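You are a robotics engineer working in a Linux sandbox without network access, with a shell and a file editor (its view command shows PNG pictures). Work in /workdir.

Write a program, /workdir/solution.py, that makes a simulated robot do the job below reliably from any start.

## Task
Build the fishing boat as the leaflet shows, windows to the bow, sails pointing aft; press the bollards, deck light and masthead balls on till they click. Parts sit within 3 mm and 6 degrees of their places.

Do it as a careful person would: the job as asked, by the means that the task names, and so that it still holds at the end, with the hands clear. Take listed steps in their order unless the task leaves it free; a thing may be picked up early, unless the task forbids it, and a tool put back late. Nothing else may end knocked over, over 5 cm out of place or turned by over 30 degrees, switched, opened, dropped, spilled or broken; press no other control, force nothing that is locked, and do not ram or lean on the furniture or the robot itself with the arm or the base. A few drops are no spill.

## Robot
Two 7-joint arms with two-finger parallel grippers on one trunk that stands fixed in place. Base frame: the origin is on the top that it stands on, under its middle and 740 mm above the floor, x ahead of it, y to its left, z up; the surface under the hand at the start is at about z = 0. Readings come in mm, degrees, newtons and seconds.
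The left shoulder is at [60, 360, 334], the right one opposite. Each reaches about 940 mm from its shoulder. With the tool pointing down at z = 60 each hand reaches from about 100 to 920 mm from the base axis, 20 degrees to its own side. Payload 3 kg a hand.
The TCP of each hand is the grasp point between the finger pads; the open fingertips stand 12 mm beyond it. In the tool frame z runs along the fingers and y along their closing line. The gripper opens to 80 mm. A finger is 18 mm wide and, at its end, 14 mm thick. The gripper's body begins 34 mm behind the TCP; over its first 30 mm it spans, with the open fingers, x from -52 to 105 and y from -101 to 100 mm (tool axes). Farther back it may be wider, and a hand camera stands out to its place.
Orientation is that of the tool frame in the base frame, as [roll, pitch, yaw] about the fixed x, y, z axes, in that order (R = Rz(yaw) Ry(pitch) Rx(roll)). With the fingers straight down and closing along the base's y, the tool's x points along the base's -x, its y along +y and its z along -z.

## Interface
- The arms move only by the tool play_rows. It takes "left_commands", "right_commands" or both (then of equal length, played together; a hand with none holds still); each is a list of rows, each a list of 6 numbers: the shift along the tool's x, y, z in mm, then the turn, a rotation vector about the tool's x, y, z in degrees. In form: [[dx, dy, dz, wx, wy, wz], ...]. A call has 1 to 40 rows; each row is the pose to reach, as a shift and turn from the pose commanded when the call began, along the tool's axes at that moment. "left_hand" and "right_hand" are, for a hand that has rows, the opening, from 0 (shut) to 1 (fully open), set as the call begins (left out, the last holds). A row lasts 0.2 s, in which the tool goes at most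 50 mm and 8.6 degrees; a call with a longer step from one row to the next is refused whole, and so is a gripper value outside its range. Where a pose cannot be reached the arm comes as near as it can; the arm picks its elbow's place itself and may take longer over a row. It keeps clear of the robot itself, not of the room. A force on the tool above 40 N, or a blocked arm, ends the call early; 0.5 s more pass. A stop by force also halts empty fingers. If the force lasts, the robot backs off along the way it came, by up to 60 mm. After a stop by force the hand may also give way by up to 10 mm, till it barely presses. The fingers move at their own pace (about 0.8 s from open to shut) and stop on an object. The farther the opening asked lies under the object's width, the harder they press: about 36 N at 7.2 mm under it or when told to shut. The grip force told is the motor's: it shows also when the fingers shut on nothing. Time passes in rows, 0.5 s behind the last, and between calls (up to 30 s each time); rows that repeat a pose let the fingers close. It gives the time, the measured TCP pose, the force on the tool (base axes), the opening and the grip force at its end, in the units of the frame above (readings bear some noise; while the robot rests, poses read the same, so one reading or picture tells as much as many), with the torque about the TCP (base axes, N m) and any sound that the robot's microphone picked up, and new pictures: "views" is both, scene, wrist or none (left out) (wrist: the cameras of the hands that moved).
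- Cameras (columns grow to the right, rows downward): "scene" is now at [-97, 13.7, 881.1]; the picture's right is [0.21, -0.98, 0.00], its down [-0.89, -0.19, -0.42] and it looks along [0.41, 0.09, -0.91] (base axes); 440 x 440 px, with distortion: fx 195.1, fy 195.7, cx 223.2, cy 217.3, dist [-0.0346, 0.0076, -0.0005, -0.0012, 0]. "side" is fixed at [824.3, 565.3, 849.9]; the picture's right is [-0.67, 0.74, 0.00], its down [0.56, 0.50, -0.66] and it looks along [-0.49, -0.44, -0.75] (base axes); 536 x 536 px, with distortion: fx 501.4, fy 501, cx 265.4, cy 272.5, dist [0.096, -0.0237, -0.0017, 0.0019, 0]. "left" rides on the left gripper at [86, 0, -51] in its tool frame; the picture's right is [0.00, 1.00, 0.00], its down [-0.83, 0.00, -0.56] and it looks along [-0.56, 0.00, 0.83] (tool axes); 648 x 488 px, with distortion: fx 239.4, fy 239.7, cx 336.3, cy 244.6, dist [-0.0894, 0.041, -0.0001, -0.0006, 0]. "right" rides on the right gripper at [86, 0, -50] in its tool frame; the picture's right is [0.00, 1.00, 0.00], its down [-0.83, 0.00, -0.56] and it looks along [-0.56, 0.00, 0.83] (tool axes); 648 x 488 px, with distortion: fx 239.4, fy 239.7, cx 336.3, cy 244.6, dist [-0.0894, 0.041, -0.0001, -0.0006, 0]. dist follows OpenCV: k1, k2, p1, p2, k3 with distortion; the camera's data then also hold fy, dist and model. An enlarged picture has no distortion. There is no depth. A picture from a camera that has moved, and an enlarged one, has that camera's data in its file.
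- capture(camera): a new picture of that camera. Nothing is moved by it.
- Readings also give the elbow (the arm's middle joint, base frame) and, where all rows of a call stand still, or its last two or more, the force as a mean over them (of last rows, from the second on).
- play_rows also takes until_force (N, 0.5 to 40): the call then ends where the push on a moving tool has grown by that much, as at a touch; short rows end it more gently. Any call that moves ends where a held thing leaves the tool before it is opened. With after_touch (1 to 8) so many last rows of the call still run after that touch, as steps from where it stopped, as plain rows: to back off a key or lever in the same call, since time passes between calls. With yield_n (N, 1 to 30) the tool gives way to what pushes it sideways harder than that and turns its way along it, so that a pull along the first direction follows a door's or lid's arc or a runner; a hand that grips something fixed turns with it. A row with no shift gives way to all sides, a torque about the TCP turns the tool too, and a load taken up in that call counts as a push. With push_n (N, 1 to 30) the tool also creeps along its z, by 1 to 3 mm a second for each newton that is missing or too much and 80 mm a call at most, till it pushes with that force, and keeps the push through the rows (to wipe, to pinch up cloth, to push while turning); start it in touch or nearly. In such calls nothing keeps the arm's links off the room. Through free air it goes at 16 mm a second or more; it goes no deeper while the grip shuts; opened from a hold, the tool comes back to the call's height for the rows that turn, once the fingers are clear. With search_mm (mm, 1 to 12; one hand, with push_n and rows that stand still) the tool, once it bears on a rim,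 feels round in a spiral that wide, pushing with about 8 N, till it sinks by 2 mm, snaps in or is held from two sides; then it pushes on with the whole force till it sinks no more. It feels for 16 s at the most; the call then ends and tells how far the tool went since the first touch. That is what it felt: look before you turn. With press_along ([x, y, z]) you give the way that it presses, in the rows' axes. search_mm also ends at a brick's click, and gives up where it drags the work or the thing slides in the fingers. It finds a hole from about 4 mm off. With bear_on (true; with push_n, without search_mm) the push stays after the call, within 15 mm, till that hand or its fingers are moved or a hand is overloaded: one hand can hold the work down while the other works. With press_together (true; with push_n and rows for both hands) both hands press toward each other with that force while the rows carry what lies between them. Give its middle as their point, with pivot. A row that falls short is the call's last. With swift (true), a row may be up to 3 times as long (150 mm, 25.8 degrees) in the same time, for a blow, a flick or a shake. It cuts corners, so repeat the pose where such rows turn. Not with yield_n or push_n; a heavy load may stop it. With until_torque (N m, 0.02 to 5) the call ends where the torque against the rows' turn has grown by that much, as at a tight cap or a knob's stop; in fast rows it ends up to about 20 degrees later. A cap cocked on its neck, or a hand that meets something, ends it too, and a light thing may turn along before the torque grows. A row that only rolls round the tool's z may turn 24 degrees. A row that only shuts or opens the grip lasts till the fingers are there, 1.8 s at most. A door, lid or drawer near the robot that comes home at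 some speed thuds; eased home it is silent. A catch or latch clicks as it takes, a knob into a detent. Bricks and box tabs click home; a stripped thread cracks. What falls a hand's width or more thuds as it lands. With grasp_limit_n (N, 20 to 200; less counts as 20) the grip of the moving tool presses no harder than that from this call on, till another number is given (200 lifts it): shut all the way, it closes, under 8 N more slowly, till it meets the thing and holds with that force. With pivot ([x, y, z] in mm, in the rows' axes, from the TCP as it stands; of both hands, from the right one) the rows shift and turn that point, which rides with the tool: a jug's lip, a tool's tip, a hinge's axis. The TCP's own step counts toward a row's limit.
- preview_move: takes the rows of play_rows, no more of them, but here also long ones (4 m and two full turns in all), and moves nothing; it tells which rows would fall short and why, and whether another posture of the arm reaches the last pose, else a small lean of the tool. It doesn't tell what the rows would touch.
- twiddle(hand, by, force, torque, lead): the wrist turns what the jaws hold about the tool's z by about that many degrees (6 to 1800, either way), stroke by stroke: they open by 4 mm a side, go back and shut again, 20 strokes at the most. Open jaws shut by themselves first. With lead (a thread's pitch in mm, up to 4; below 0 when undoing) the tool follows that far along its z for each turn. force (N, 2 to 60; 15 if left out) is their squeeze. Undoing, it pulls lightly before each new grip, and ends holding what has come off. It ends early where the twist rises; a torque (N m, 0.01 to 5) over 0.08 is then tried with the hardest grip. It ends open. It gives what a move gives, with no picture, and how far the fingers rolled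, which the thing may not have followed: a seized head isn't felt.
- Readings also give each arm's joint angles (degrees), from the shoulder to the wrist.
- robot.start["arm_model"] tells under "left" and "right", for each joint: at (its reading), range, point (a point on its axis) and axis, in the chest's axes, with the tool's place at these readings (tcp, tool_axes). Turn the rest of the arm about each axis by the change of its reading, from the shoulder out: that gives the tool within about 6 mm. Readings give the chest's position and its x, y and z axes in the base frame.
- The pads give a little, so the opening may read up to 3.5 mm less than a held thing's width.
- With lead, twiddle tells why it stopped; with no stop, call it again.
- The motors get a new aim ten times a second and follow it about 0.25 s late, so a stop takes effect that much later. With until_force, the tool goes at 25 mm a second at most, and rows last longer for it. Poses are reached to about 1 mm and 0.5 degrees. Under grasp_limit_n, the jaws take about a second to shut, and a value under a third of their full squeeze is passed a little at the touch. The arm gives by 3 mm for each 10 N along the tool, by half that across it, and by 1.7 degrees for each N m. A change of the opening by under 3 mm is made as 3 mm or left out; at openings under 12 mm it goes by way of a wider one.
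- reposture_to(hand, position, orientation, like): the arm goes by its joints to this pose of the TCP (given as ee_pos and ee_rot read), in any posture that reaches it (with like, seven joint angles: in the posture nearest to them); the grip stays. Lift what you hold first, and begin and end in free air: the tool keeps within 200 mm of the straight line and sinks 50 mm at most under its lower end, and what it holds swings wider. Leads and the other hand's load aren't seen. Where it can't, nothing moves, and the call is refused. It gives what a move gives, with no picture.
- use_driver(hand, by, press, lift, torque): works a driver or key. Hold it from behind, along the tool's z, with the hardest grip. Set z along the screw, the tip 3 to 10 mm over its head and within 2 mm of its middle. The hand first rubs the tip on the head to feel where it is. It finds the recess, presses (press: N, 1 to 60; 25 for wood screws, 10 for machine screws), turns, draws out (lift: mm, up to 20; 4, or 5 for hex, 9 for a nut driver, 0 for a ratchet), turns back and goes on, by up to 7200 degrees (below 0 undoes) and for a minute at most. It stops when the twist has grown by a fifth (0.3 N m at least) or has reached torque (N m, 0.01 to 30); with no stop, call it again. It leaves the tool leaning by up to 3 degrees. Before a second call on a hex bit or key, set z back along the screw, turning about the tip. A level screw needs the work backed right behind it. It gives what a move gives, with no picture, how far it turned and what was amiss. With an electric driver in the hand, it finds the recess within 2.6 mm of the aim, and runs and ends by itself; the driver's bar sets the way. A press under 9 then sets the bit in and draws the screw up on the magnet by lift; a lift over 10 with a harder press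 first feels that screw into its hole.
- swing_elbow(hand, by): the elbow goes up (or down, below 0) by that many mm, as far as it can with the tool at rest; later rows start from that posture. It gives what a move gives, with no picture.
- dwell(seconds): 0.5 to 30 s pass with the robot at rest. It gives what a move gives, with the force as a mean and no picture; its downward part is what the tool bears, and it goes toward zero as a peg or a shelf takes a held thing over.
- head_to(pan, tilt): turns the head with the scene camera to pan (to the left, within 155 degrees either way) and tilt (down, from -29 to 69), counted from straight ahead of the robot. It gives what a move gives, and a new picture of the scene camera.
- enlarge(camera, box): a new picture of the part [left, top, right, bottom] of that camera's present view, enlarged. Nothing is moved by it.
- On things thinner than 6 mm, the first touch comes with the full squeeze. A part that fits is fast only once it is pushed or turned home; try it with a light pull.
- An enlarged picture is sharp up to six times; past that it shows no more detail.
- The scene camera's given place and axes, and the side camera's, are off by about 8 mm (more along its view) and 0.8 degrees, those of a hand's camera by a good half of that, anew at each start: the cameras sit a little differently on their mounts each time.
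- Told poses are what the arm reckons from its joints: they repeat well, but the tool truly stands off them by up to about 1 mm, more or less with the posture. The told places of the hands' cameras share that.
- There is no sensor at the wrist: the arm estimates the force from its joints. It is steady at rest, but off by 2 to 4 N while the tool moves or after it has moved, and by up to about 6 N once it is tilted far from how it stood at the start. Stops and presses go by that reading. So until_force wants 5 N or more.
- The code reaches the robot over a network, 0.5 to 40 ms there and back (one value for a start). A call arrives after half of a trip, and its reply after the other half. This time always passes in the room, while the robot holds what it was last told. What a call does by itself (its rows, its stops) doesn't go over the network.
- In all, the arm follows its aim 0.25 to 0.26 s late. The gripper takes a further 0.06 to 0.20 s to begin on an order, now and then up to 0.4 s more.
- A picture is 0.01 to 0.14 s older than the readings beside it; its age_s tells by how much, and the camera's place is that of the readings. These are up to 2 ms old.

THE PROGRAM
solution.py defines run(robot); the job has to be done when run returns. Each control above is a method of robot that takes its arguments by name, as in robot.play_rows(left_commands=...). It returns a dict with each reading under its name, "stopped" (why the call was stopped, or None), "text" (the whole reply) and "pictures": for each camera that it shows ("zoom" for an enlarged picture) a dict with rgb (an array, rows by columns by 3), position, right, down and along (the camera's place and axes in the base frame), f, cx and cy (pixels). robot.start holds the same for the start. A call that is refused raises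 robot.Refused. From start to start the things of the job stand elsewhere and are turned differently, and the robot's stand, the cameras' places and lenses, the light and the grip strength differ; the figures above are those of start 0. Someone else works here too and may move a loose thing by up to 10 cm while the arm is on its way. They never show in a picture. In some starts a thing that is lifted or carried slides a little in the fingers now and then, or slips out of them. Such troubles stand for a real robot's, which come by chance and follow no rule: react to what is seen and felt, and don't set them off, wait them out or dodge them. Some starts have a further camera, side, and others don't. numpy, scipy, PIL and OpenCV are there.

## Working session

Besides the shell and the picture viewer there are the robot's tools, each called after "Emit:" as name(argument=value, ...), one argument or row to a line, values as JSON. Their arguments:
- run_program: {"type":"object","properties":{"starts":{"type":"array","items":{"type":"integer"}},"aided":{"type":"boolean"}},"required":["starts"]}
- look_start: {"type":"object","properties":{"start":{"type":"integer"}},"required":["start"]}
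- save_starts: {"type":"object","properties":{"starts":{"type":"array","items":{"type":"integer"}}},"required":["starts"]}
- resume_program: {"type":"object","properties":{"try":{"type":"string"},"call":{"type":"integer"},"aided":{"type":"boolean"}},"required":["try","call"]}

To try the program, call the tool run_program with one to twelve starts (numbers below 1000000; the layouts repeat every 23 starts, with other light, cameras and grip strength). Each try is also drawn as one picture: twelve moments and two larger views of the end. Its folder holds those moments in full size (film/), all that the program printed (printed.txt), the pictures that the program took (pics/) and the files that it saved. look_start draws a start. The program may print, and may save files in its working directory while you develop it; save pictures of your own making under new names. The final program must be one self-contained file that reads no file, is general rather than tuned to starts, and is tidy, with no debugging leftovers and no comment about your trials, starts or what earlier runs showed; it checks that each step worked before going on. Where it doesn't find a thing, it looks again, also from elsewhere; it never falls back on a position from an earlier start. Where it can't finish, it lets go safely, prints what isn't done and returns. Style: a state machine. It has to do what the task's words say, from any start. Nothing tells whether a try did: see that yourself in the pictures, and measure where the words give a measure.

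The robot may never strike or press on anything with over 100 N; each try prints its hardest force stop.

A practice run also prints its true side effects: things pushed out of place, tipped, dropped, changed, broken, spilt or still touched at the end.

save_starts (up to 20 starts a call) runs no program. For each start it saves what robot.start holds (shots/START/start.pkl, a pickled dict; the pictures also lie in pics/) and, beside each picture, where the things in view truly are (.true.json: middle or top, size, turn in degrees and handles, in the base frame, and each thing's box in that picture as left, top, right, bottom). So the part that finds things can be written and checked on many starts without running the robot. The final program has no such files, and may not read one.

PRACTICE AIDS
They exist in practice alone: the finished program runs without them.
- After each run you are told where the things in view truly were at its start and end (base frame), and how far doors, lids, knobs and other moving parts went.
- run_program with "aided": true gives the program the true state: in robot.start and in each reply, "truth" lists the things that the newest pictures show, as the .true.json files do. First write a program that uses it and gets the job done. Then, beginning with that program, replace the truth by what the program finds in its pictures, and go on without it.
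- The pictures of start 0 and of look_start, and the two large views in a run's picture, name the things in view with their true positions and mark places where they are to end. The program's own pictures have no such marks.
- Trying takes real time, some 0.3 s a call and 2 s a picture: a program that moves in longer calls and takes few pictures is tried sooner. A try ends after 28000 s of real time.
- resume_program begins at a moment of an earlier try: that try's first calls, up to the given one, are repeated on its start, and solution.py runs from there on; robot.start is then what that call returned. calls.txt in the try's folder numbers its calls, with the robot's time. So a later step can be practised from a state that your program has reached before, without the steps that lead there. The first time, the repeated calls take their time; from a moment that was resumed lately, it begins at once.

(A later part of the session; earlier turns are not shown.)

View /workdir/v/a.png

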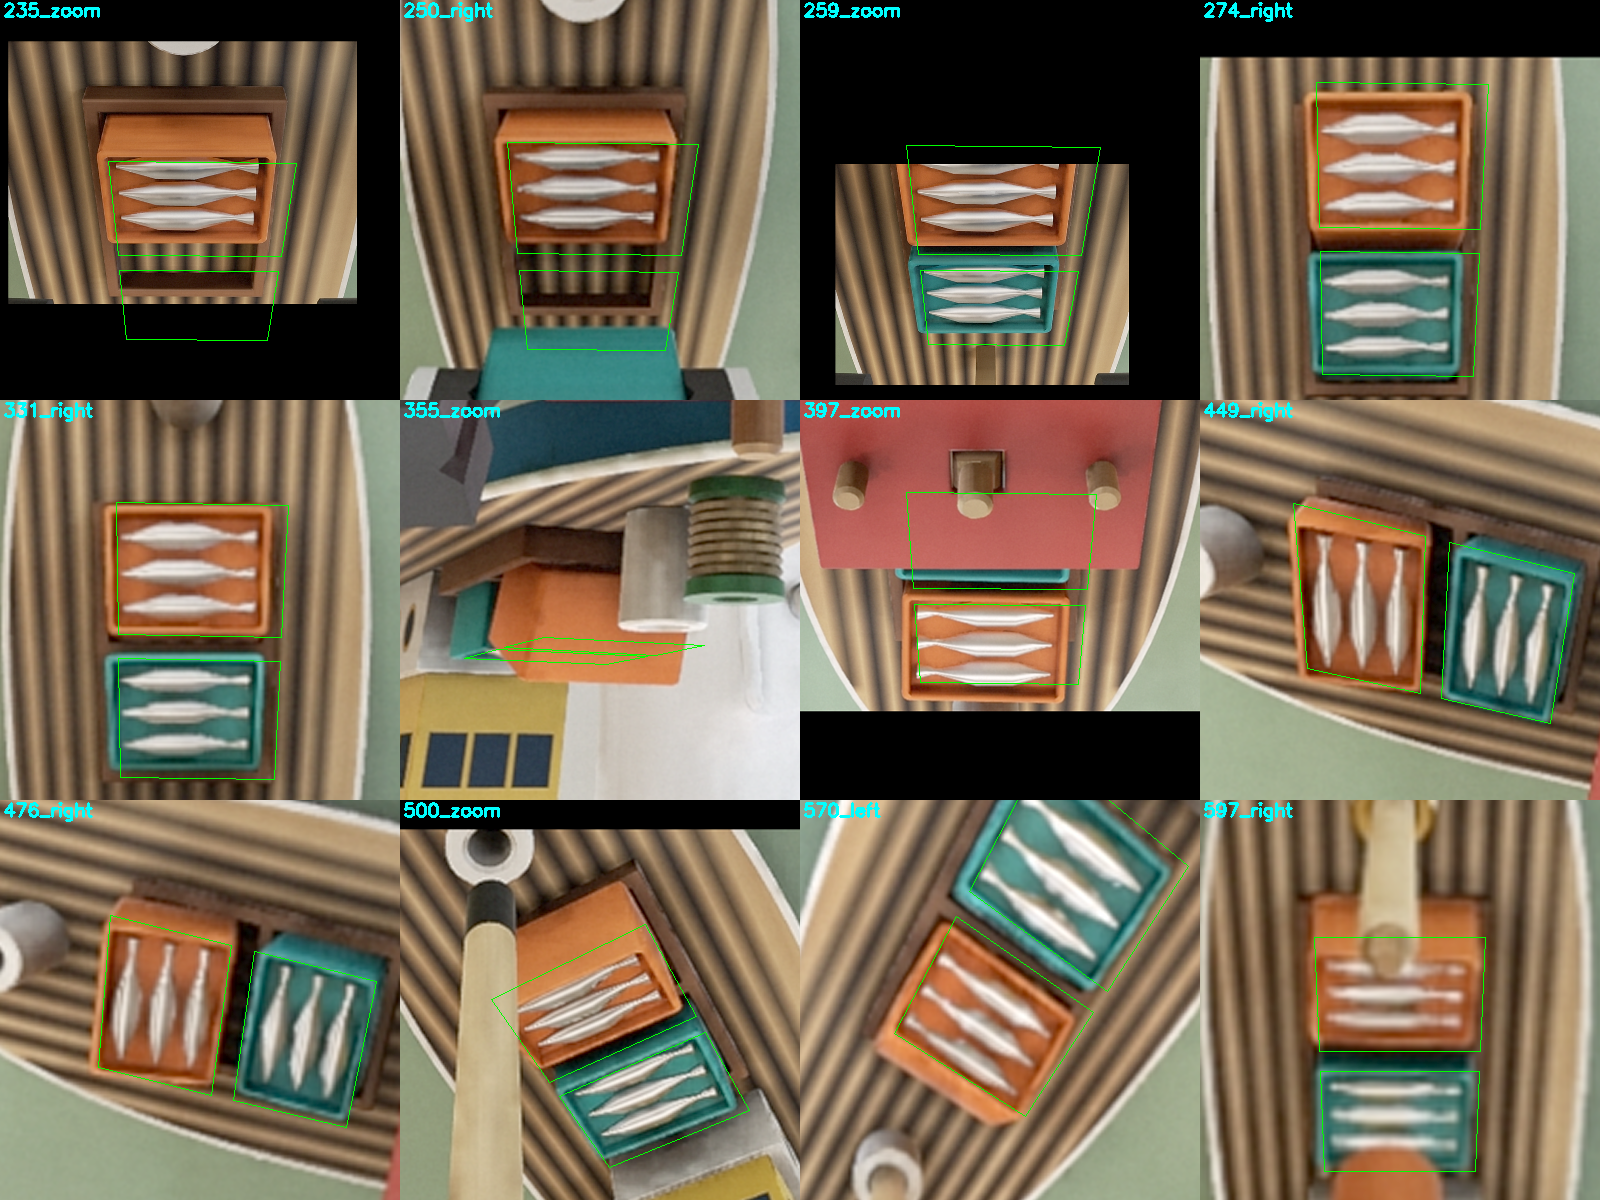

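```bash
cd /workdir && python3 - <<'E'
import cv2,numpy as np,json,glob,os
d='runs/053_start1044/pics/'
ims=[]
for n in (297,305,314,330,331,332,334,339,346,347,351,355):
    f=glob.glob(d+'%d_*.png'%n)[0]
    im=cv2.imread(f); j=json.load(open(f[:-4]+'.json')); print(n,j.get('position'),np.round(j['along'],2),np.round(j['right'],2))
    im=cv2.resize(im,(486,366))
    cv2.putText(im,os.path.basename(f),(5,20),0,.7,(255,255,0),2); ims.append(im)
cv2.imwrite('v/b.png',np.vstack([np.hstack(ims[i:i+4]) for i in (0,4,8)]))
E
sed -n 296,372p runs/053_start1044/calls.txt | paste -sd' ' | fold -w 200; ls runs/053_start1044/film
```

```text
297 [248.6, 65.1, 233.3] [ 0.13  0.55 -0.83] [-0.97  0.23  0.  ]
305 [247.7, 64.8, 233.3] [ 0.13  0.55 -0.82] [-0.97  0.23  0.  ]
314 [-4.0, -229.2, 178.2] [ 0.25  0.22 -0.94] [-0.66  0.75 -0.  ]
330 [271.5, 40.6, 263.9] [-0.02  0.33 -0.94] [-1.   -0.04  0.  ]
331 [271.7, 40.7, 264.3] [-0.01  0.33 -0.94] [-1.   -0.04  0.  ]
332 [271.7, 40.7, 264.3] [-0.01  0.33 -0.94] [-1.   -0.04  0.  ]
334 [271.6, 39.9, 241.4] [-0.01  0.33 -0.94] [-1.   -0.04  0.  ]
339 [271.5, 40.4, 263.6] [-0.01  0.33 -0.94] [-1.   -0.03  0.  ]
346 [312.6, -244.5, 114.3] [-0.23  0.74 -0.63] [-0.95 -0.3   0.  ]
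347 [312.6, -244.5, 114.3] [-0.23  0.74 -0.63] [-0.95 -0.3   0.  ]
351 [313.5, -244.0, 38.5] [-0.24  0.74 -0.63] [-0.95 -0.31  0.  ]
355 [411.0, -335.7, 114.4] [-0.39  0.67 -0.63] [-0.87 -0.5  -0.  ]
296 466.2 s reposture_to 297 466.3 s enlarge 298 466.7 s capture 299 466.9 s enlarge 300 468.5 s play_rows 301 468.6 s enlarge 302 470.5 s play_rows 303 474.6 s play_rows 304 475.6 s play_rows 305 477
.5 s play_rows 306 477.5 s enlarge 307 489.2 s reposture_to 308 490.5 s reposture_to 309 493.9 s reposture_to 310 496.0 s reposture_to 311 497.1 s play_rows 312 497.2 s capture 313 497.4 s enlarge 314
 499.7 s play_rows 315 499.7 s enlarge 316 502.0 s play_rows 317 502.0 s enlarge 318 503.6 s play_rows 319 505.7 s play_rows 320 507.5 s reposture_to 321 507.5 s enlarge 322 510.4 s play_rows 323 511.
2 s play_rows 324 512.5 s play_rows 325 515.5 s reposture_to 326 515.5 s capture 327 515.9 s enlarge 328 530.3 s reposture_to 329 531.7 s play_rows 330 531.7 s capture 331 531.8 s enlarge 332 534.1 s 
play_rows 333 534.1 s enlarge 334 535.6 s play_rows 335 539.8 s play_rows 336 539.8 s capture 337 540.0 s enlarge 338 544.6 s reposture_to 339 545.3 s play_rows 340 545.4 s capture 341 545.5 s enlarge
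 342 548.0 s play_rows 343 548.0 s enlarge 344 550.3 s play_rows 345 550.3 s enlarge 346 552.1 s play_rows 347 554.0 s play_rows 348 556.1 s reposture_to 349 558.2 s reposture_to 350 558.2 s enlarge 3
51 558.9 s capture 352 559.1 s enlarge 353 560.9 s play_rows 354 561.0 s enlarge 355 562.5 s play_rows 356 562.5 s enlarge 357 565.0 s play_rows 358 566.5 s play_rows 359 567.5 s play_rows 360 568.8 s
 play_rows 361 568.9 s enlarge 362 573.8 s reposture_to 363 576.2 s reposture_to 364 577.4 s play_rows 365 577.4 s capture 366 577.6 s enlarge 367 580.7 s play_rows 368 580.8 s enlarge 369 583.0 s pla
y_rows 370 583.0 s enlarge 371 584.1 s play_rows 372 586.0 s play_rows
00_0s.png
01_26s.png
02_63s.png
03_120s.png
04_151s.png
05_251s.png
06_332s.png
07_412s.png
08_515s.png
09_636s.png
10_827s.png
11_995s.png
```

View /workdir/v/b.png

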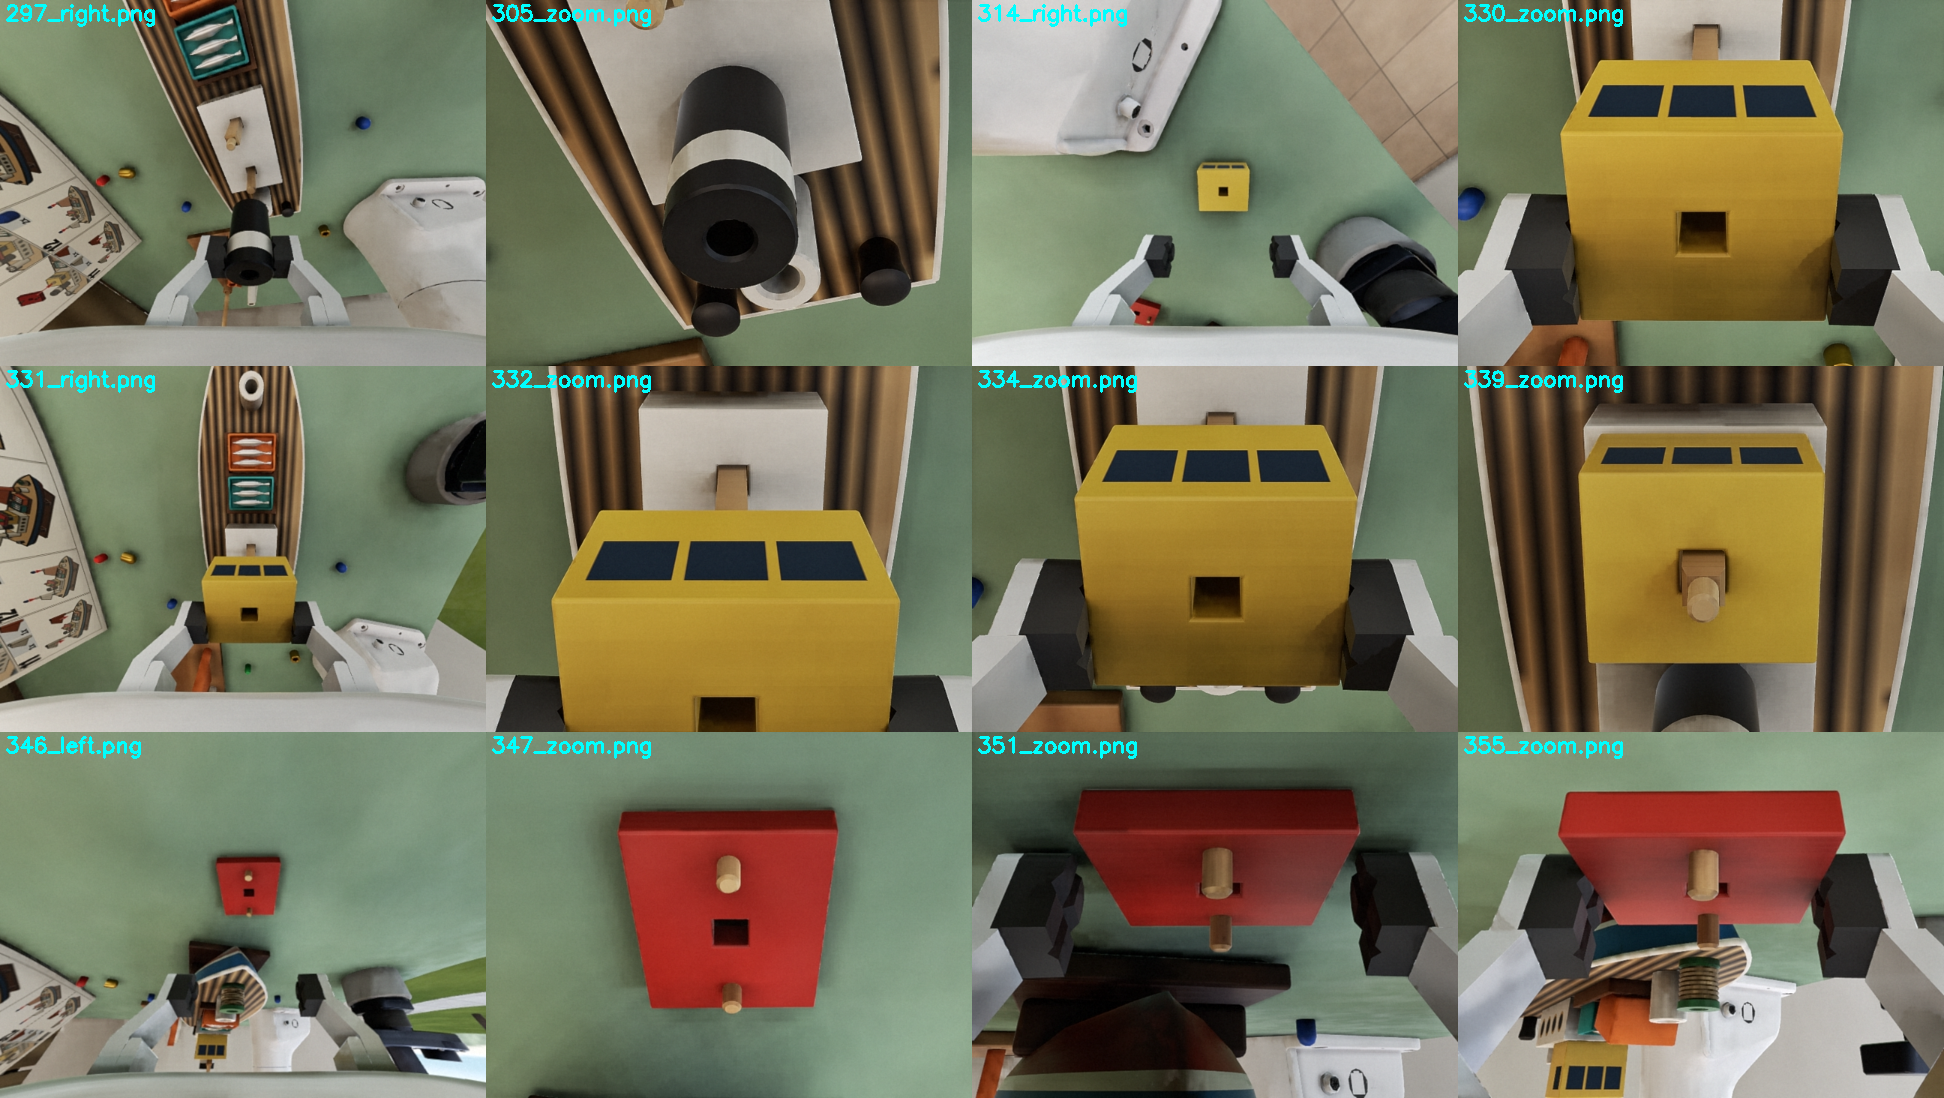

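```bash
cd /workdir && cat dev/opt.py; cat dev/tail.py; cat dev/seg.sh
```

```text
OPT['drops']=[['winch drum','port bollard','starboard bollard','orange fish load','teal fish load','deckhouse','smokestack'],['wheelhouse','cabin roof','deck light','red side lamp','green side lamp','fore mast'],['aft mast','mast collar','orange sail','white sail','fore masthead ball','aft masthead ball']]
OPT['lift']=0.65
OPT['seed']=23

# ======== development harness
import pickle, time, traceback, json, sys
np.set_printoptions(precision=1,suppress=True,linewidth=220)
OPT=dict(stop=None)
_print=print
LOG=None
def print(*a,**k):
    if LOG is None: _print(*a,**k)
    else: _print(*a,file=LOG); LOG.flush()
NOTES=[]
class Rec:
    def __init__(s,robot):
        s._r=robot; s.Refused=robot.Refused; s.start=robot.start; s.n=0; s.t=robot.start['time']; s.truth=robot.start.get('truth')
        s.f=open('calls.pkl','wb') if not hasattr(type(robot),'offline') else None
        s._dump('start',{},robot.start)
    def _dump(s,name,k,r):
        if s.f is None: return
        if isinstance(r,dict):
            r=dict(r); r['pictures']={c:{a:b for a,b in p.items() if a!='rgb'} for c,p in r.get('pictures',{}).items()}
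        pickle.dump((s.n,name,k,r),s.f); s.f.flush()
    def __getattr__(s,name):
        fn=getattr(s._r,name)
        def call(**k):
            s.n+=1
            try: r=fn(**k)
            except s.Refused as e:
                s._dump(name,k,str(e)); print(f'   [{s.n}] REFUSED',name,e); raise
            s._dump(name,k,r); s.t=r.get('time',s.t)
            if r.get('truth'): s.truth=r['truth']
            if name=='play_rows':
                h='left' if 'left_commands' in k else 'right'
                o={a:b for a,b in k.items() if not a.endswith('commands')}; rows=k[h+'_commands']
                extra=[l for l in r['text'].split('\n') if not l.startswith(('left_','right_','time','chest','head pan','left joints','right joints','stops so far'))]
                print(f'   [{s.n}] {h[0]} rows{len(rows)}',np.array(rows[-1]),' '.join(f'{a}={np.round(b,2)}' for a,b in o.items()),'->',r[h+'_ee_pos'],'F',r[h+'_ft_force'],'w',r[h+'_grip_width'],r[h+'_grip_force'],' '.join(extra)[:330])
            elif r.get('stopped'): print(f'   [{s.n}] STOPPED',name,r['stopped'])
            return r
        return call
REC=None
def say(*a): print(f'[{REC.n}]',*a)
def pp(P): return 'None' if P is None else '(%.2f %.2f %.2f | yaw %.1f lean %.1f)'%(*P[:3,3],yaw_of(P),lean_of(P))
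def kname(k):
    return next((s.name for s in STEPS if s.kind is k),None) or {id(HULL):'hull',id(RACK):'rack',id(LEAFLET):'leaflet'}.get(id(k),'?')
def spy(owner,name,show):
    fn=owner[name] if isinstance(owner,dict) else getattr(owner,name)
    def w(*a,**k):
        t0=time.process_time(); r=fn(*a,**k); m=show(r,*a,**k)
        if m: say(f'  {name}:',m,'%.1fs'%(time.process_time()-t0))
        return r
    if isinstance(owner,dict): owner[name]=w
    else: setattr(owner,name,w)
G=globals()
def sg(r): return f'{kname(r.kind)} {pp(r.pose)} cover {r.cover:.2f} share {r.share:.2f}'
spy(G,'examine',lambda r,*a,**k:sg(r) if r.cover>0 else None)
spy(G,'ringed',lambda r,*a:f'{r:.2f}')
spy(G,'settle',lambda r,*a,**k:sg(r) if r.kind in(HULL,RACK,LEAFLET) else None)
spy(G,'calibrate',lambda r,h,*a:f'{h.name} {pp(r)} corr {np.round(h.correction[:3,3],2).tolist()} {np.round(spin_of(h.correction),2).tolist()} mount {np.round(h.mount[:3,3],2).tolist()}')
spy(Router,'find',lambda r,s:f'{s.arm.name} '+('NONE' if r is None else f'{len(r)} legs p{s.patience:.1f} to {np.round(s.ends[1])} tcp {np.round(s.tools[1][:3,3])}'))
def find_route(*a): return Router(*a).find()
spy(Scout,'track',lambda r,s,v,t:None if r is None else f'{kname(t.kind)} {r} {pp(t.pose)}')
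spy(Scout,'identify',lambda r,s,h,p,rad:f'{p} r{rad:.0f} '+('' if r else 'STRANGER'))
spy(Scout,'next_target',lambda r,s,*a:f'{r} missing {[k.name for k,p in s.world.parts.items() if p.pose is None]}')
def tr(r):
    if r is None: return 'NONE'
    g=r.hold['grip']; return f'{"ASIDE "+kname(r.part.kind)+" " if r.targets.aside else ""}{r.pick.arm.name} cost {r.cost:.1f} (pick {r.pick.cost:.1f} place {r.place.cost:.1f}) w{r.hold["width"]:.0f}/{r.hold["opening"]:.0f} grip {g[:3,3]}{(six_of(inverse(g)@r.hold["stance"]).round().astype(int).tolist()) if r.targets.aside else ""} tilt {slant(g):.0f} slant {slant(r.pick.pose):.0f}/{slant(r.place.pose):.0f} q {np.round(r.pick.posture)} -> {np.round(r.place.posture)} z {r.place.pose[2,3]:.0f} idle {r.idle[0]:.0f}'
spy(Planner,'transfer',lambda r,*a,**k:tr(r))
_tri=Scout.triangulate
def _t(views,part,pose):
    r=_tri(views,part,pose); say('  triangulate:',len(views),pp(r),'' if r is None else np.round((inverse(views[-1].tool)@r)[:3,3],2).tolist()); return r
Scout.triangulate=staticmethod(_t)
spy(Hand,'creep',lambda r,h,q:f'{r} q {np.round(h.world.postures[h.arm])} for {np.round(q)}')
spy(Scout,'find_again',lambda r,s,h,p:pp(p.pose))
_mg=Scout.measure_grip
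FITS=[]; _fit=fit
def fit(*a,**k):
    r=_fit(*a,**k); FITS.append(r[1]); del FITS[:-2]; return r
def _m(s,h,**k):
    g=h.grip; t0=time.process_time(); r=_mg(s,h,**k); P=h.load.pose; Q=h.pose@inverse(g); pads=(h.pose@PAD_MIDDLE)[:3,3]; y=h.pose[:3,1]; x=unit(np.cross(y,UP)); A=np.c_[x,y,np.cross(x,y)]
    d=P@inverse(Q); G['MG']=six=np.r_[(carry(d,pads)-pads)@A,spin_of(d)@A]
    say('  measure_grip:',np.round(six,1).tolist(),'share',' '.join('%.2f'%f for f in FITS[-2:]),'part',pp(P),'%.1fs'%(time.process_time()-t0)); return r
Scout.measure_grip=_m
spy(Scout,'measure_seat',lambda r,s,*a:f'{pp(r)} hull {pp(s.world.hull.pose)}')
spy(Scout,'measure_fitted',lambda r,s,h,st,*a:f'{len(h)} cover {r.cover:.2f} share {r.share:.2f} off {np.round(s.world.parts[st].local[:3,3]-st.seat,2).tolist()} {np.round(spin_of(s.world.parts[st].local),1).tolist()}')
def snapshot(b):
    W=b.world; names={id(p):s.name for s,p in W.parts.items()}; names.update({id(W.hull):'hull',id(W.rack):'rack',id(W.leaflet):'leaflet'})
    L=lambda P:None if P is None else np.asarray(P).tolist()
    return dict(things={names[id(t)]:(L(t.local),names.get(id(t.parent))) for t in [W.hull,W.rack,W.leaflet,*W.parts.values()]},table=L(W.table),clutter=[L(c.shape.solids[0]) for c in W.clutter],
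        hands={h.name:dict(correction=L(h.correction),mount=L(h.mount),green=L(h.green),q=L(W.postures[h.arm]),grip=L(h.grip),load=names.get(id(h.load))) for h in b.hands.values()},strangers=[(L(p),float(r)) for p,r in b.scout.strangers],head=L(b.scout.head_correction),bare=np.packbits(b.scout.bare).tobytes().hex(),
        done=[s.name for s in STEPS if s not in getattr(b,'todo',STEPS)],call=REC.n)
def restore(W,d):
    by={s.name:p for s,p in W.parts.items()}; by.update(hull=W.hull,rack=W.rack,leaflet=W.leaflet)
    for n,(P,par) in d['things'].items(): by[n].local=None if P is None else np.array(P); by[n].parent=by.get(par)
    W.table=np.array(d['table']); W.clutter=[fixture([np.array(c)]) for c in d['clutter']]; W.unknown=0.0
    return by
EV=None
def state_of(b):
    W=b.world; d=snapshot(b); d.pop('bare'); d['open']={a.name:W.openings[a] for a in W.arms}; d['hand']=b.hand and b.hand.name; d['step']=b.step.name if b.todo else None
    d['tumbled']=[kname(k) for k in b.scout.tumbled]
    if b.transfer: d['planned']=b.transfer.hold['grip'].copy(); d['part']=next(s.name for s,p in W.parts.items() if p is b.transfer.part)
    return d
_look=Hand.look
def look(h,*a,**k):
    v=_look(h,*a,**k); v.call=REC.n
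    if EV: pickle.dump(dict(what='look',by=h.name,state=G.get('STATE'),green=v.green,caller=[f.name for f in traceback.extract_stack(limit=6)],**state_of(B)),EV); EV.flush()
    return v
Hand.look=look
def watch_states():
    for st in State:
        if st is State.DONE: continue
        def make(name,fn):
            def w(b):
                step=b.step.name if getattr(b,'todo',None) else ''
                say('==',name,step,'t=%.0f'%REC.t,'m%.0f'%(__import__('resource').getrusage(0).ru_maxrss/1e3)); G['STATE']=name
                if name=='plan' and REC.f:
                    open('snaps.jsonl','a').write(json.dumps(snapshot(b))+'\n')
                    if not getattr(b,'shown',0):
                        b.shown=1
                        for s,p in b.world.parts.items(): print('     ',s.name,pp(p.pose))
                        print('      table',b.world.table.ravel(),'clutter',[(c.shape.low,c.shape.high) for c in b.world.clutter])
                if OPT['stop'] and OPT['stop'](name,step): return State.DONE
                try: return fn(b)
                except Trouble as e: say('BLOCKED',e); NOTES.append(f'[{REC.n}] {name}: {e}'[:110]); raise
                except Exception: say('EXC',traceback.format_exc()); NOTES.append(f'[{REC.n}] {name}: EXC '+traceback.format_exc()[-150:]); raise
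            return w
        setattr(Builder,st.name.lower(),make(st.name.lower(),getattr(Builder,st.name.lower())))
watch_states()
DROPS={}
def load_name(h): return next((s.name for s,p in h.world.parts.items() if p is h.load),None)
def force_drop(h):
    DROPS.pop(load_name(h)); say('FORCED DROP',load_name(h),pp(h.load.pose))
    REC.play_rows(**{h.name+'_commands':STANDSTILL*3,h.name+'_hand':min(1,(h.opening+7)/80)})
    h.play(STANDSTILL,0)
_wd=Hand.withdraw
def wd(h,**o):
    d=DROPS.get(load_name(h))
    if d and d[0]=='lift' and G.get('STATE')=='take':
        h.glide(raised(h.pose,min(d[1],h.way_out-h.pose[2,3]),h.lean),12,**o); force_drop(h)
    return _wd(h,**o)
Hand.withdraw=wd
_rp=Hand.reposture
def rp(h,q):
    r=_rp(h,q); d=DROPS.get(load_name(h))
    if r and d and d[0]=='carry' and G.get('STATE')=='carry':
        d[1]-=1
        if d[1]<=0: force_drop(h)
    return r
Hand.reposture=rp
def run(robot):
    global REC,LOG,EV
    REC=Rec(robot); t0=time.time()
    if REC.f: LOG=open('log.txt','w'); EV=open('events.pkl','wb')
    if OPT.get('resume'):
        REC.start=dict(robot.start); REC.start.update({k:v for k,v in robot.dwell(seconds=0.5).items() if k!='pictures'})
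        REC.start['pictures']={c:robot.capture(camera=c)['pictures'][c] for c in('scene','left','right')}; REC._dump('start',{},REC.start)
    b=G['B']=Builder(REC)
    if OPT.get('only'): b.todo=[s for s in STEPS if s.name in OPT['only']]
    if OPT.get('drops'):
        rng=np.random.default_rng(int(abs(robot.start['pictures']['scene']['rgb'].sum()))%100000+OPT.get('seed',0))
        for group in OPT['drops']:
            DROPS[str(rng.choice(group))]=['lift',rng.uniform(35,75)] if rng.random()<OPT.get('lift',0.5) else ['carry',int(rng.integers(1,3))]
        say('DROPS',DROPS)
    try:
        if OPT.get('resume'):
            d=OPT['resume']; by=restore(b.world,d); REC.n=d['call']
            for h in b.hands.values():
                e=d['hands'][h.name]; h.correction,h.mount,h.green=(np.array(e[k]) for k in('correction','mount','green'))
                if e['load']: h.load,h.grip=by[e['load']],np.array(e['grip'])
            b.scout.strangers=[(np.array(p),r) for p,r in d['strangers']]; b.scout.head_correction=np.array(d['head']); b.uncalibrated=[]; b.scout.bare=np.unpackbits(np.frombuffer(bytes.fromhex(d['bare']),np.uint8))[:len(b.scout.bare)]>0; b.overview=b.scout.head_view(robot.start['pictures']['scene']) if 'scene' in robot.start['pictures'] else None
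            b.todo=[s for s in STEPS if s.name not in d['done']]
            b.run(State.SURVEY)
        else: b.run()
    except Exception:
        if hasattr(type(robot),'offline'): raise
        print(traceback.format_exc()); NOTES.append('CRASH '+traceback.format_exc()[-300:])
    say('END sim %.0f real %.0f cpu %.0f'%(REC.t,time.time()-t0,time.process_time()))
    _print('left',len(b.todo),'real %.0f'%(time.time()-t0),'|',len(NOTES),'; '.join(NOTES[-4:]))
#!/bin/bash
# seg.sh RUN_START from to : compact log lines between two call numbers
d=$(ls -d /workdir/runs/$(printf %03d ${1%_*})_start${1#*_}); python3 - "$d/log.txt" $2 $3 "$4" <<'PY'
import sys,re
f,a,b,pat=sys.argv[1],int(sys.argv[2]),int(sys.argv[3]),sys.argv[4]
for l in open(f):
    m=re.match(r'\s*\[(\d+)\]',l)
    if m and a<=int(m[1])<=b and not re.search('examine|ringed|find:|track:|settle',l) and (not pat or re.search(pat,l)):
        l=re.sub(r'-?0\.0\b(?!\d)','0',l); l=re.sub(r'\s+',' ',l).replace('until_force','uf').replace('-0. ','0 ').replace(' 0. ',' 0 '); l=re.sub(r' \d+\.\ds ?$','',l)
        print(l.strip()[:175])
PY
```

```bash
cd /workdir && cat src/e_arm.py | sed -n 1,110p; cat src/f_world.py | sed -n 95,261p
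```

```text
# ---------------------------------------------------------------- the arms' kinematics

UPPER_ARM = np.array([82.5, 0.0, 316.0])
FOREARM = np.array([-82.5, 0.0, 384.0])
WRIST_TO_TOOL = np.array([-88.0, 0.0, 207.0])
FINGERS_DOWN = np.diag([-1.0, 1.0, -1.0])
CAMERA_MOUNT = frame([86, 0, -51], rotation=spin([0, -34, 0]) @ spin([0, 0, 90]))
TOOL = 6
FINGERTIP = 12.0

# A sphere that rides on a link. It has to keep `room` from things, and the robot keeps it a `berth` from itself.
# `jaw` tells which way the gripper's opening moves it.
SPHERE = np.dtype([("link", int), ("at", float, 3), ("radius", float), ("room", float), ("berth", float),
                   ("jaw", float)])
# The right arm as rods of spheres: link, the rod's two ends in that link's axes, radius, room, berth.
ARM_RODS = [
    (0, (0, 0, -190), (0, 0, -120), 60, 0, 34), (0, (0, -10, -80), (0, -78, 0), 58, 0, 34),
    (1, (0, 78, 0), (0, 10, 80), 58, 0, 34), (1, (0, 0, 120), (0, 0, 190), 58, 8, 34),
    (2, (0, 0, 215), (35, 20, 270), 58, 10, 36), (2, (82, 20, 316), (82, 62, 316), 56, 10, 36),
    (3, (0, -20, 0), (0, -62, 0), 56, 10, 36), (3, (-40, -25, 45), (-82, 0, 100), 58, 10, 36),
    (4, (0, 0, -250), (0, 10, -210), 58, 10, 36), (4, (0, 50, -185), (0, 55, -175), 45, 10, 36),
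    (4, (0, 76, -150), (0, 94, -45), 34, 10, 36), (4, (0, 45, 0), (0, 82, 0), 50, 10, 36),
    (5, (0, 0, 0), (-45, 0, 0), 50, 8, 36), (5, (-88, 0, -42), (-88, 0, 25), 47, 8, 36),
    (6, (0, 0, -145), (0, 0, -130), 46, 6, 34),
    *((6, (12 * x, 45 * y, -127), (9 * x, 66 * y, -123), 24, 4, 34) for x in (1, -1) for y in (1, -1)),
    (6, (0, -80, -98), (0, 80, -98), 23, 3, 35), (6, (0, -81, -76), (0, 81, -76), 23, 3, 35),
    (6, (0, -82, -55), (0, 82, -55), 21, 2, 35), (6, (-10, -93, -42), (-10, 93, -42), 8, 2, 35),
    (6, (10, -93, -42), (10, 93, -42), 8, 2, 35), (6, (-42, -10, -50), (-42, 10, -50), 12, 1, 33),
    (6, (-40, 0, -60), (-40, 0, -72), 18, 1, 33), (6, (35, 0, -97), (72, 0, -70), 10, 4, 26),
    (6, (87, -4, -55), (87, 4, -55), 21, 4, 24),
]
# One finger's spheres: x, y from the pad's face, z, radius.
FINGER_SPHERES = ([(x, y, z, 3) for x in (-6, 0, 6) for y in (3, 11) for z in (-3, 3, 9)]
                  + [(x, y, z, 6.5) for x in (-4, 4) for y, z in ((12, -9), (16, -16), (19, -23), (19, -30))])
SPHERES = np.array(
    [(link, centre, radius, room, berth, 0) for link, a, b, radius, room, berth in ARM_RODS
     for centre in np.linspace(a, b, 1 + math.ceil(math.dist(a, b) / (0.9 * radius)))]
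    + [(TOOL, (x, jaw * y, z), radius, 1, 35, jaw) for jaw in (1, -1) for x, y, z, radius in FINGER_SPHERES], SPHERE)
HAND = SPHERES[SPHERES["link"] == TOOL]


def hand_centres(poses, openings):
    """Where the hand's spheres are (n, spheres, 3) at the tool poses."""
    at = np.tile(HAND["at"], (len(poses), 1, 1))
    at[..., 1] += np.multiply.outer(openings, HAND["jaw"]) / 2
    return at @ poses[:, :3, :3].transpose(0, 2, 1) + poses[:, None, :3, 3]


def finger_shape():
    """One finger as its camera sees it, the pad's face at y = 0."""
    side = [(8.8, -5.1), (8.8, 8.7), (7.9, 10.8), (5.8, 11.7)]
    outline = side + [(-x, z) for x, z in side[::-1]]
    stem = np.array([rectangle(18, 7.3, -5.1, 0, 11.9), rectangle(21, 13.7, -22.4, 0, 18.9),
                     rectangle(21, 13.7, -35, 0, 18.9)])
    return Shape([plate(outline, 0, 9.5)], plain=[plate(outline, 9.5, 14.3), stem], step=0.5)


FINGER = finger_shape()
PALM = Shape(plain=[block(40, 202, -120, -34)])


def finger_poses(opening):
    return [frame(yaw=yaw) @ frame([0, opening / 2, 0]) for yaw in (0, 180)]


def rotations(axis, degrees):
    """Rotation matrices about the y (1) or z (2) axis for an array of angles."""
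    radians = np.radians(degrees)
    out = np.zeros(radians.shape + (3, 3))
    a, b = (axis + 1) % 3, (axis + 2) % 3
    out[..., axis, axis] = 1
    out[..., a, a] = out[..., b, b] = np.cos(radians)
    out[..., b, a], out[..., a, b] = np.sin(radians), -np.sin(radians)
    return out


def tool_pose(xyz, yaw, tilt=0.0):
    """The tool with its fingers down, turned about the vertical; a positive tilt lifts its camera."""
    return frame(xyz, yaw) @ frame(rotation=FINGERS_DOWN @ spin([0, tilt, 0]))


class Arm:
    """Forward and inverse kinematics of one arm; joint angles in degrees, one posture to a row."""

    def __init__(self, name, start):
        model = start["arm_model"][name]
        self.name = name
        self.side = np.sign(model["axis"][0][2])
        self.shoulder = np.round(np.add(start["chest position"], model["point"][0]))
        self.low, self.high = np.array(model["range"], float).T
        self.spheres = SPHERES.copy()
        self.spheres["at"][SPHERES["link"] < TOOL, 1] *= self.side
        self.bulk = self.spheres[SPHERES["radius"] > 15]

    def opened(self, opening):
        """All its spheres, with the fingers that far apart."""
        spheres = self.spheres.copy()
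        spheres["at"][:, 1] += spheres["jaw"] * opening / 2
        return spheres

    def centres(self, q, spheres):
        """Where the spheres are (n, spheres, 3) in the postures q."""
        axes, origins = self.links(q)
        out = np.empty((len(axes), len(spheres), 3))
        for k in range(7):
            own = spheres["link"] == k
            out[:, own] = spheres["at"][own] @ axes[:, k].transpose(0, 2, 1) + origins[:, k, None]
        return out

    def links(self, q):

    def other(self, arm):
        return self.arms[1 - self.arms.index(arm)]

    def on_table(self, points, inset=0.0):
        return np.all((points[..., :2] > self.table[0] + inset) & (points[..., :2] < self.table[1] - inset), -1)

    def screens(self, skip=()):
        """The things as (shape, pose)."""
        return [(thing.shape, thing.pose) for thing in self.things([self.head, *skip])]

    @contextlib.contextmanager
    def supposing(self, places):
        """For a while, has the parts stand elsewhere: places is {part: (pose, parent)}."""
        before = {part: (part.local, part.parent) for part in places}
        for part, place in places.items():
            part.put(*place)
        try:
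            yield
        finally:
            for part in places:
                part.local, part.parent = before[part]

    def beads(self, arm, with_hand=True):
        """An arm as it stands, as a screen."""
        spheres = arm.spheres[(arm.spheres["jaw"] == 0) & (with_hand | (arm.spheres["link"] < TOOL - 1))]
        return Beads(arm.centres(self.postures[arm], spheres)[0], spheres["radius"]), np.eye(4)

    def clearance(self, points, reach, skip=()):
        """The distance from each point to the nearest thing, up to the reach."""
        found = np.array(np.broadcast_to(reach, len(points)), float)
        around = (points - found[:, None]).T.copy(), (points + found[:, None]).T.copy()
        lowest, highest = around[0].min(1, initial=np.inf), around[1].max(1, initial=-np.inf)
        for thing in self.things(skip):
            pose, shape = thing.pose, thing.shape
            middle, half = carry(pose, shape.middle), np.abs(pose[:3, :3]) @ (shape.high - shape.middle)
            if np.all((lowest < middle + half) & (highest > middle - half)):
                near = np.all((around[0] < (middle + half)[:, None]) & (around[1] > (middle - half)[:, None]), 0)
                found[near] = np.minimum(found[near], shape.distance(carry(inverse(pose), points[near])))
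        return found

    def room(self, centres, spheres, skip=(), enough=TRAVEL_ROOM):
        """The least gap that each set of spheres has to spare, up to `enough`; below 0 it is too near to something."""
        need = spheres["radius"] + spheres["room"]
        x, y, z = np.moveaxis(centres, -1, 0)
        reach = np.tile(need + enough, len(centres))
        free = self.clearance(centres.reshape(-1, 3), reach, skip).reshape(z.shape)
        room = np.min([free, z - self.unknown, self.table[1, 0] - x, self.table[1, 1] - y], 0) - need
        for rod_x, rod_y, radius, bottom, top in self.body:
            apart = np.sqrt((x - rod_x) ** 2 + (y - rod_y) ** 2 + (z - np.clip(z, bottom, top)) ** 2) - radius
            room = np.minimum(room, np.maximum(apart - spheres["berth"], BODY_FOOT - z) - spheres["radius"])
        return room.min(1, initial=enough)

    def arm_room(self, arm, q, spheres, skip=(), idle=None):
        """The room that the spheres have in each posture, the other arm as it stands or in the posture `idle`."""
        link, radii, shy = spheres["link"], spheres["radius"], spheres["radius"] + spheres["berth"]
        centres = arm.centres(q, spheres)
        other = self.other(arm)
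        beside = other.centres(self.postures[other] if idle is None else idle, other.bulk)
        big = (radii > 6) | (spheres["room"] == 0)
        room = np.minimum(self.room(centres[:, link > 1], spheres[link > 1], skip),
                          separation(centres[:, big], shy[big], beside, other.bulk["radius"] + 6))
        upper, fore, hand = link < 3, link == 4, big & (link == TOOL)
        wrist = big & (link > 3) & ((link > 4) | (spheres["at"][:, 2] > -100))
        folds = np.min([(self.table[1, 1] - centres[:, link < 2, 1] - (radii + spheres["room"])[link < 2]).min(1),
                        separation(centres[:, wrist], shy[wrist], centres[:, upper], radii[upper] + 4),
                        separation(centres[:, hand], radii[hand], centres[:, fore], radii[fore] - 4)], 0)
        return np.where(folds < 0, np.minimum(folds, room), room)

    def forget_refusals(self):
        self.refused = {arm: [] for arm in self.arms}

    def untried(self, arm, q, apart):
        """Which postures lie that many degrees from all that have proved to be of no use."""
        return np.all(np.abs(q[:, None] - np.reshape(self.refused[arm], (-1, 7))).max(2) > apart, 1)


class Router:
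    """Finds an arm's way to a posture, straight in the joints from stop to stop.

    It grows a tree of postures from either end till the two meet, and makes do with less room as it goes on.
    """

    STRIDE = 22.0       # mm between the postures that are checked

    def __init__(self, world, arm, goal, spheres, skip=()):
        self.world, self.arm, self.spheres, self.skip = world, arm, spheres, skip
        self.ends = np.array([world.postures[arm], goal])
        self.tools = np.array([arm.tool(q) for q in self.ends])
        self.end_room = world.arm_room(arm, self.ends, spheres, skip)
        self.trees = [[[q]] for q in self.ends]     # for each end, the ways that lead away from it
        self.patience = 1.0                         # falls to 0, where the arm barely gets through
        self.random = np.random.default_rng(0)

    def passable(self, q):
        """Which postures have the room that the arm should have gained since it left either end."""
        away = np.linalg.norm(self.arm.links(q)[1][:, TOOL, None] - self.tools[:, :3, 3], axis=2)
        slope, most = 0.01 + 0.14 * self.patience, 3 + (TRAVEL_ROOM - 4.5) * self.patience
        needed = np.minimum((self.end_room - 1.5 + slope * away).min(1), most)
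        return ((self.world.arm_room(self.arm, q, self.spheres, self.skip) >= needed) & (self.arm.slack(q) > 0)
                & (self.world.untried(self.arm, q, 8) | (away[:, 0] < 20)))

    def clear(self, a, b):
        line = np.linspace(a, b, 3 + int(np.abs(a - b) @ LEVERS / self.STRIDE))
        return self.passable(line[2::5]).all() and self.passable(line).all()

    def lifted(self, end):
        """Postures with the hand straight above where it is at that end."""
        found = [self.ends[end]]
        for height in np.arange(30, 250, 30):
            found.append(self.arm.follow(found[-1], shifted(self.tools[end], height * UP)[None])[0])
        return [q for q in found[2::2] if self.arm.slack(q) > 2]

    def grow(self, end, aims, strides=12):
        """Extends a tree from its nearest postures towards the aims, each as far as the way is free."""
        tree = self.trees[end]
        tips = np.array([way[-1] for way in tree])
        nearest = (np.abs(aims[:, None] - tips) @ LEVERS).argmin(1)
        lengths = np.maximum(np.abs(aims - tips[nearest]) @ LEVERS / self.STRIDE, 1)
        ways, reached = np.arange(len(aims)), tips[nearest]
        for stride in range(1, strides + 1):
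            ways = ways[lengths[ways] > stride - 1]
            if len(ways):
                q = aims[ways] + (tips[nearest] - aims)[ways] * np.maximum(1 - stride / lengths[ways, None], 0)
                free = self.passable(q)
                ways = ways[free]
                reached[ways] = q[free]
        tree += [[*tree[k], q] for k, q in zip(nearest, reached) if np.any(q != tips[k])]

    def aims(self, end, count):
        """Random postures: near a tree, near the other tree, and with the hand high in front."""
        own, other = (np.array([tree[k][-1] for k in self.random.integers(len(tree), size=count)])
                      for tree in (self.trees[end], self.trees[1 - end]))
        aims = np.where(self.random.random(own.shape) < self.random.random((count, 1)), other, own)
        aims[::3, :4] = 0, -10, 0, 90
        aims += self.random.normal(0, 30, aims.shape) * (self.random.random(aims.shape) < 0.5)
        return np.clip(aims, self.arm.low + 4, self.arm.high - 4)

    def shortened(self, stops):
        route, at = [], 0
        while at < len(stops) - 1:
            at = next((k for k in range(len(stops) - 1, at + 1, -1) if self.clear(stops[at], stops[k])), at + 1)
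            route.append(stops[at])
        return route

    def find(self):
        """The stops after the present posture, or None."""
        failed = set()
        for attempt in range(45):
            self.patience = min(max(1.3 - attempt / 12, 0), 1)
            for end in (0, 1) if attempt else ():
                trail = self.world.trails[self.arm] * (1 - end)
                first = np.reshape(self.lifted(end) + trail, (-1, 7))
                self.grow(end, *((first, 40) if attempt == 1 else (self.aims(end, 30),)))
            a, b = (np.array([way[-1] for way in tree]) for tree in self.trees)
            apart = np.abs(a[:, None] - b) @ LEVERS
            for i, j in failed:
                apart[i, j] = np.inf
            for _ in range(min(apart.size - len(failed), 10)):
                i, j = np.unravel_index(apart.argmin(), apart.shape)
                if self.clear(a[i], b[j]):
                    return self.shortened(self.trees[0][i] + self.trees[1][j][::-1])
                failed.add((i, j))
                apart[i, j] = np.inf
                apart[i] *= 1.3
                apart[:, j] *= 1.3
        return None
```

```bash
cd /workdir && cat > solution.py <<'E'
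import numpy as np
from scipy.spatial.transform import Rotation as Ro
def run(robot):
    def show(tag,r=None):
        c=robot.capture(camera='side'); t={x['name']:x for x in c.get('truth',[])}
        c2=robot.capture(camera='left'); t.update({x['name']:x for x in c2.get('truth',[])})
        print(tag,r and (r['left_ee_pos'],r['left_ft_force'],r['stopped']),[(n,t[n].get('middle')) for n in('boat hull','orange fish load','cabin roof') if n in t])
    r=robot.dwell(seconds=0.5); show('start',r)
    R=Ro.from_euler('xyz',r['left_ee_rot'],degrees=True).as_matrix()
    def go(d,n,**k):
        v=R.T@np.array(d,float); return robot.play_rows(left_commands=[[*(v*(i+1)/n),0,0,0] for i in range(n)],**k)
    show('mid',go([.5,.3,-41],4,until_force=10))
    show('low',go([.4,.2,-35],7,until_force=10))
    show('shut',robot.play_rows(left_commands=[[0]*6],left_hand=0))
    show('lift',go([0,0,76],7))
E
```

```text
(no output)
```

Emit:
resume_program(
  try="053_start1044",
  call=313,
  aided=true,
)

```text
start 1044: the program ran to its end; ended at 506 s after 15 calls; force stops 0; side effects: boat roof is still touched; picture: runs/054_start1044/film.png
truly, at the start (base frame, mm): boat hull middle [272.0, 96.0, 68.0], turned -88.0 degrees; deckhouse middle [323.0, -319.0, 13.0], turned 134.0 degrees; wheelhouse middle [41.0, -188.0, 16.0], turned -138.0 degrees; cabin roof middle [280.0, -149.0, 8.0], turned 18.0 degrees; red side lamp middle [514.0, 158.0, 9.0], turned -64.0 degrees; green side lamp middle [265.0, 398.0, 9.0], turned -100.0 degrees; smokestack middle [375.0, -156.0, 23.0], turned 108.0 degrees; teal fish load middle [465.0, -163.0, 12.0], turned 118.0 degrees; orange fish load middle [563.0, -292.0, 12.0], turned 23.0 degrees; winch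 drum middle [144.0, -209.0, 11.0], turned 142.0 degrees; mast middle [415.0, 346.0, 82.0], turned -88.0 degrees; orange sail middle [343.0, 379.0, 54.0], turned -88.0 degrees; mast middle [408.0, 496.0, 82.0], turned -88.0 degrees; white sail middle [339.0, 483.0, 48.0], turned -88.0 degrees; mast collar middle [171.0, 358.0, 8.0], turned -156.0 degrees; deck light middle [465.0, 156.0, 8.0], turned 172.0 degrees
truly, at the end (base frame, mm): boat hull middle [268.0, 61.0, 68.0], turned -89.0 degrees; deckhouse middle [267.0, 128.0, 75.0], turned -89.0 degrees; wheelhouse middle [267.0, 105.0, 104.0], turned -89.0 degrees; cabin roof middle [282.0, -149.0, 83.0], turned 17.0 degrees; red side lamp middle [514.0, 158.0, 9.0], turned -64.0 degrees; green side lamp middle [265.0, 398.0, 9.0], turned -100.0 degrees; smokestack middle [266.0, 151.0, 111.0], turned 167.0 degrees; teal fish load middle [269.0, 49.0, 74.0], turned 91.0 degrees; orange fish load middle [270.0, 8.0, 78.0], turned 93.0 degrees; winch drum middle [272.0, -79.0, 73.0], turned -143.0 degrees; mast middle [415.0, 346.0, 82.0], turned -88.0 degrees; orange sail middle [343.0, 379.0, 54.0], turned -88.0 degrees; mast middle [408.0, 496.0, 82.0], turned -88.0 degrees; white sail middle [339.0, 483.0, 48.0], turned -88.0 degrees; mast collar middle [171.0, 358.0, 8.0], turned -156.0 degrees; deck light middle [465.0, 156.0, 8.0], turned 172.0 degrees
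start ([281.2, -150.4, 90.2], [-2.1, -0.2, -1.1], None) [('boat hull', None), ('orange fish load', None), ('cabin roof', None)]
mid ([282.1, -149.4, 49.4], [-0.6, 1.2, 1.1], None) [('boat hull', None), ('orange fish load', None), ('cabin roof', None)]
low ([282.5, -149.8, 14.5], [-2.3, 0.0, -0.6], None) [('boat hull', None), ('orange fish load', None), ('cabin roof', None)]
shut ([282.6, -149.7, 14.4], [-2.3, 0.0, -0.5], None) [('boat hull', None), ('orange fish load', None), ('cabin roof', None)]
lift ([282.9, -149.4, 90.1], [0.7, -0.5, -1.5], None) [('boat hull', None), ('orange fish load', None), ('cabin roof', None)]
```

```bash
cd /workdir && sed -i "s/\[(n,t\[n\].get('middle')) for n in('boat hull','orange fish load','cabin roof') if n in t\]/[{k:v for k,v in t[n].items() if k not in ('box','size','size_mm')} for n in('orange fish load',) if n in t]/" solution.py && grep -n print solution.py
```

```text
7:        print(tag,r and (r['left_ee_pos'],r['left_ft_force'],r['stopped']),[{k:v for k,v in t[n].items() if k not in ('box','size','size_mm')} for n in('orange fish load',) if n in t])
```

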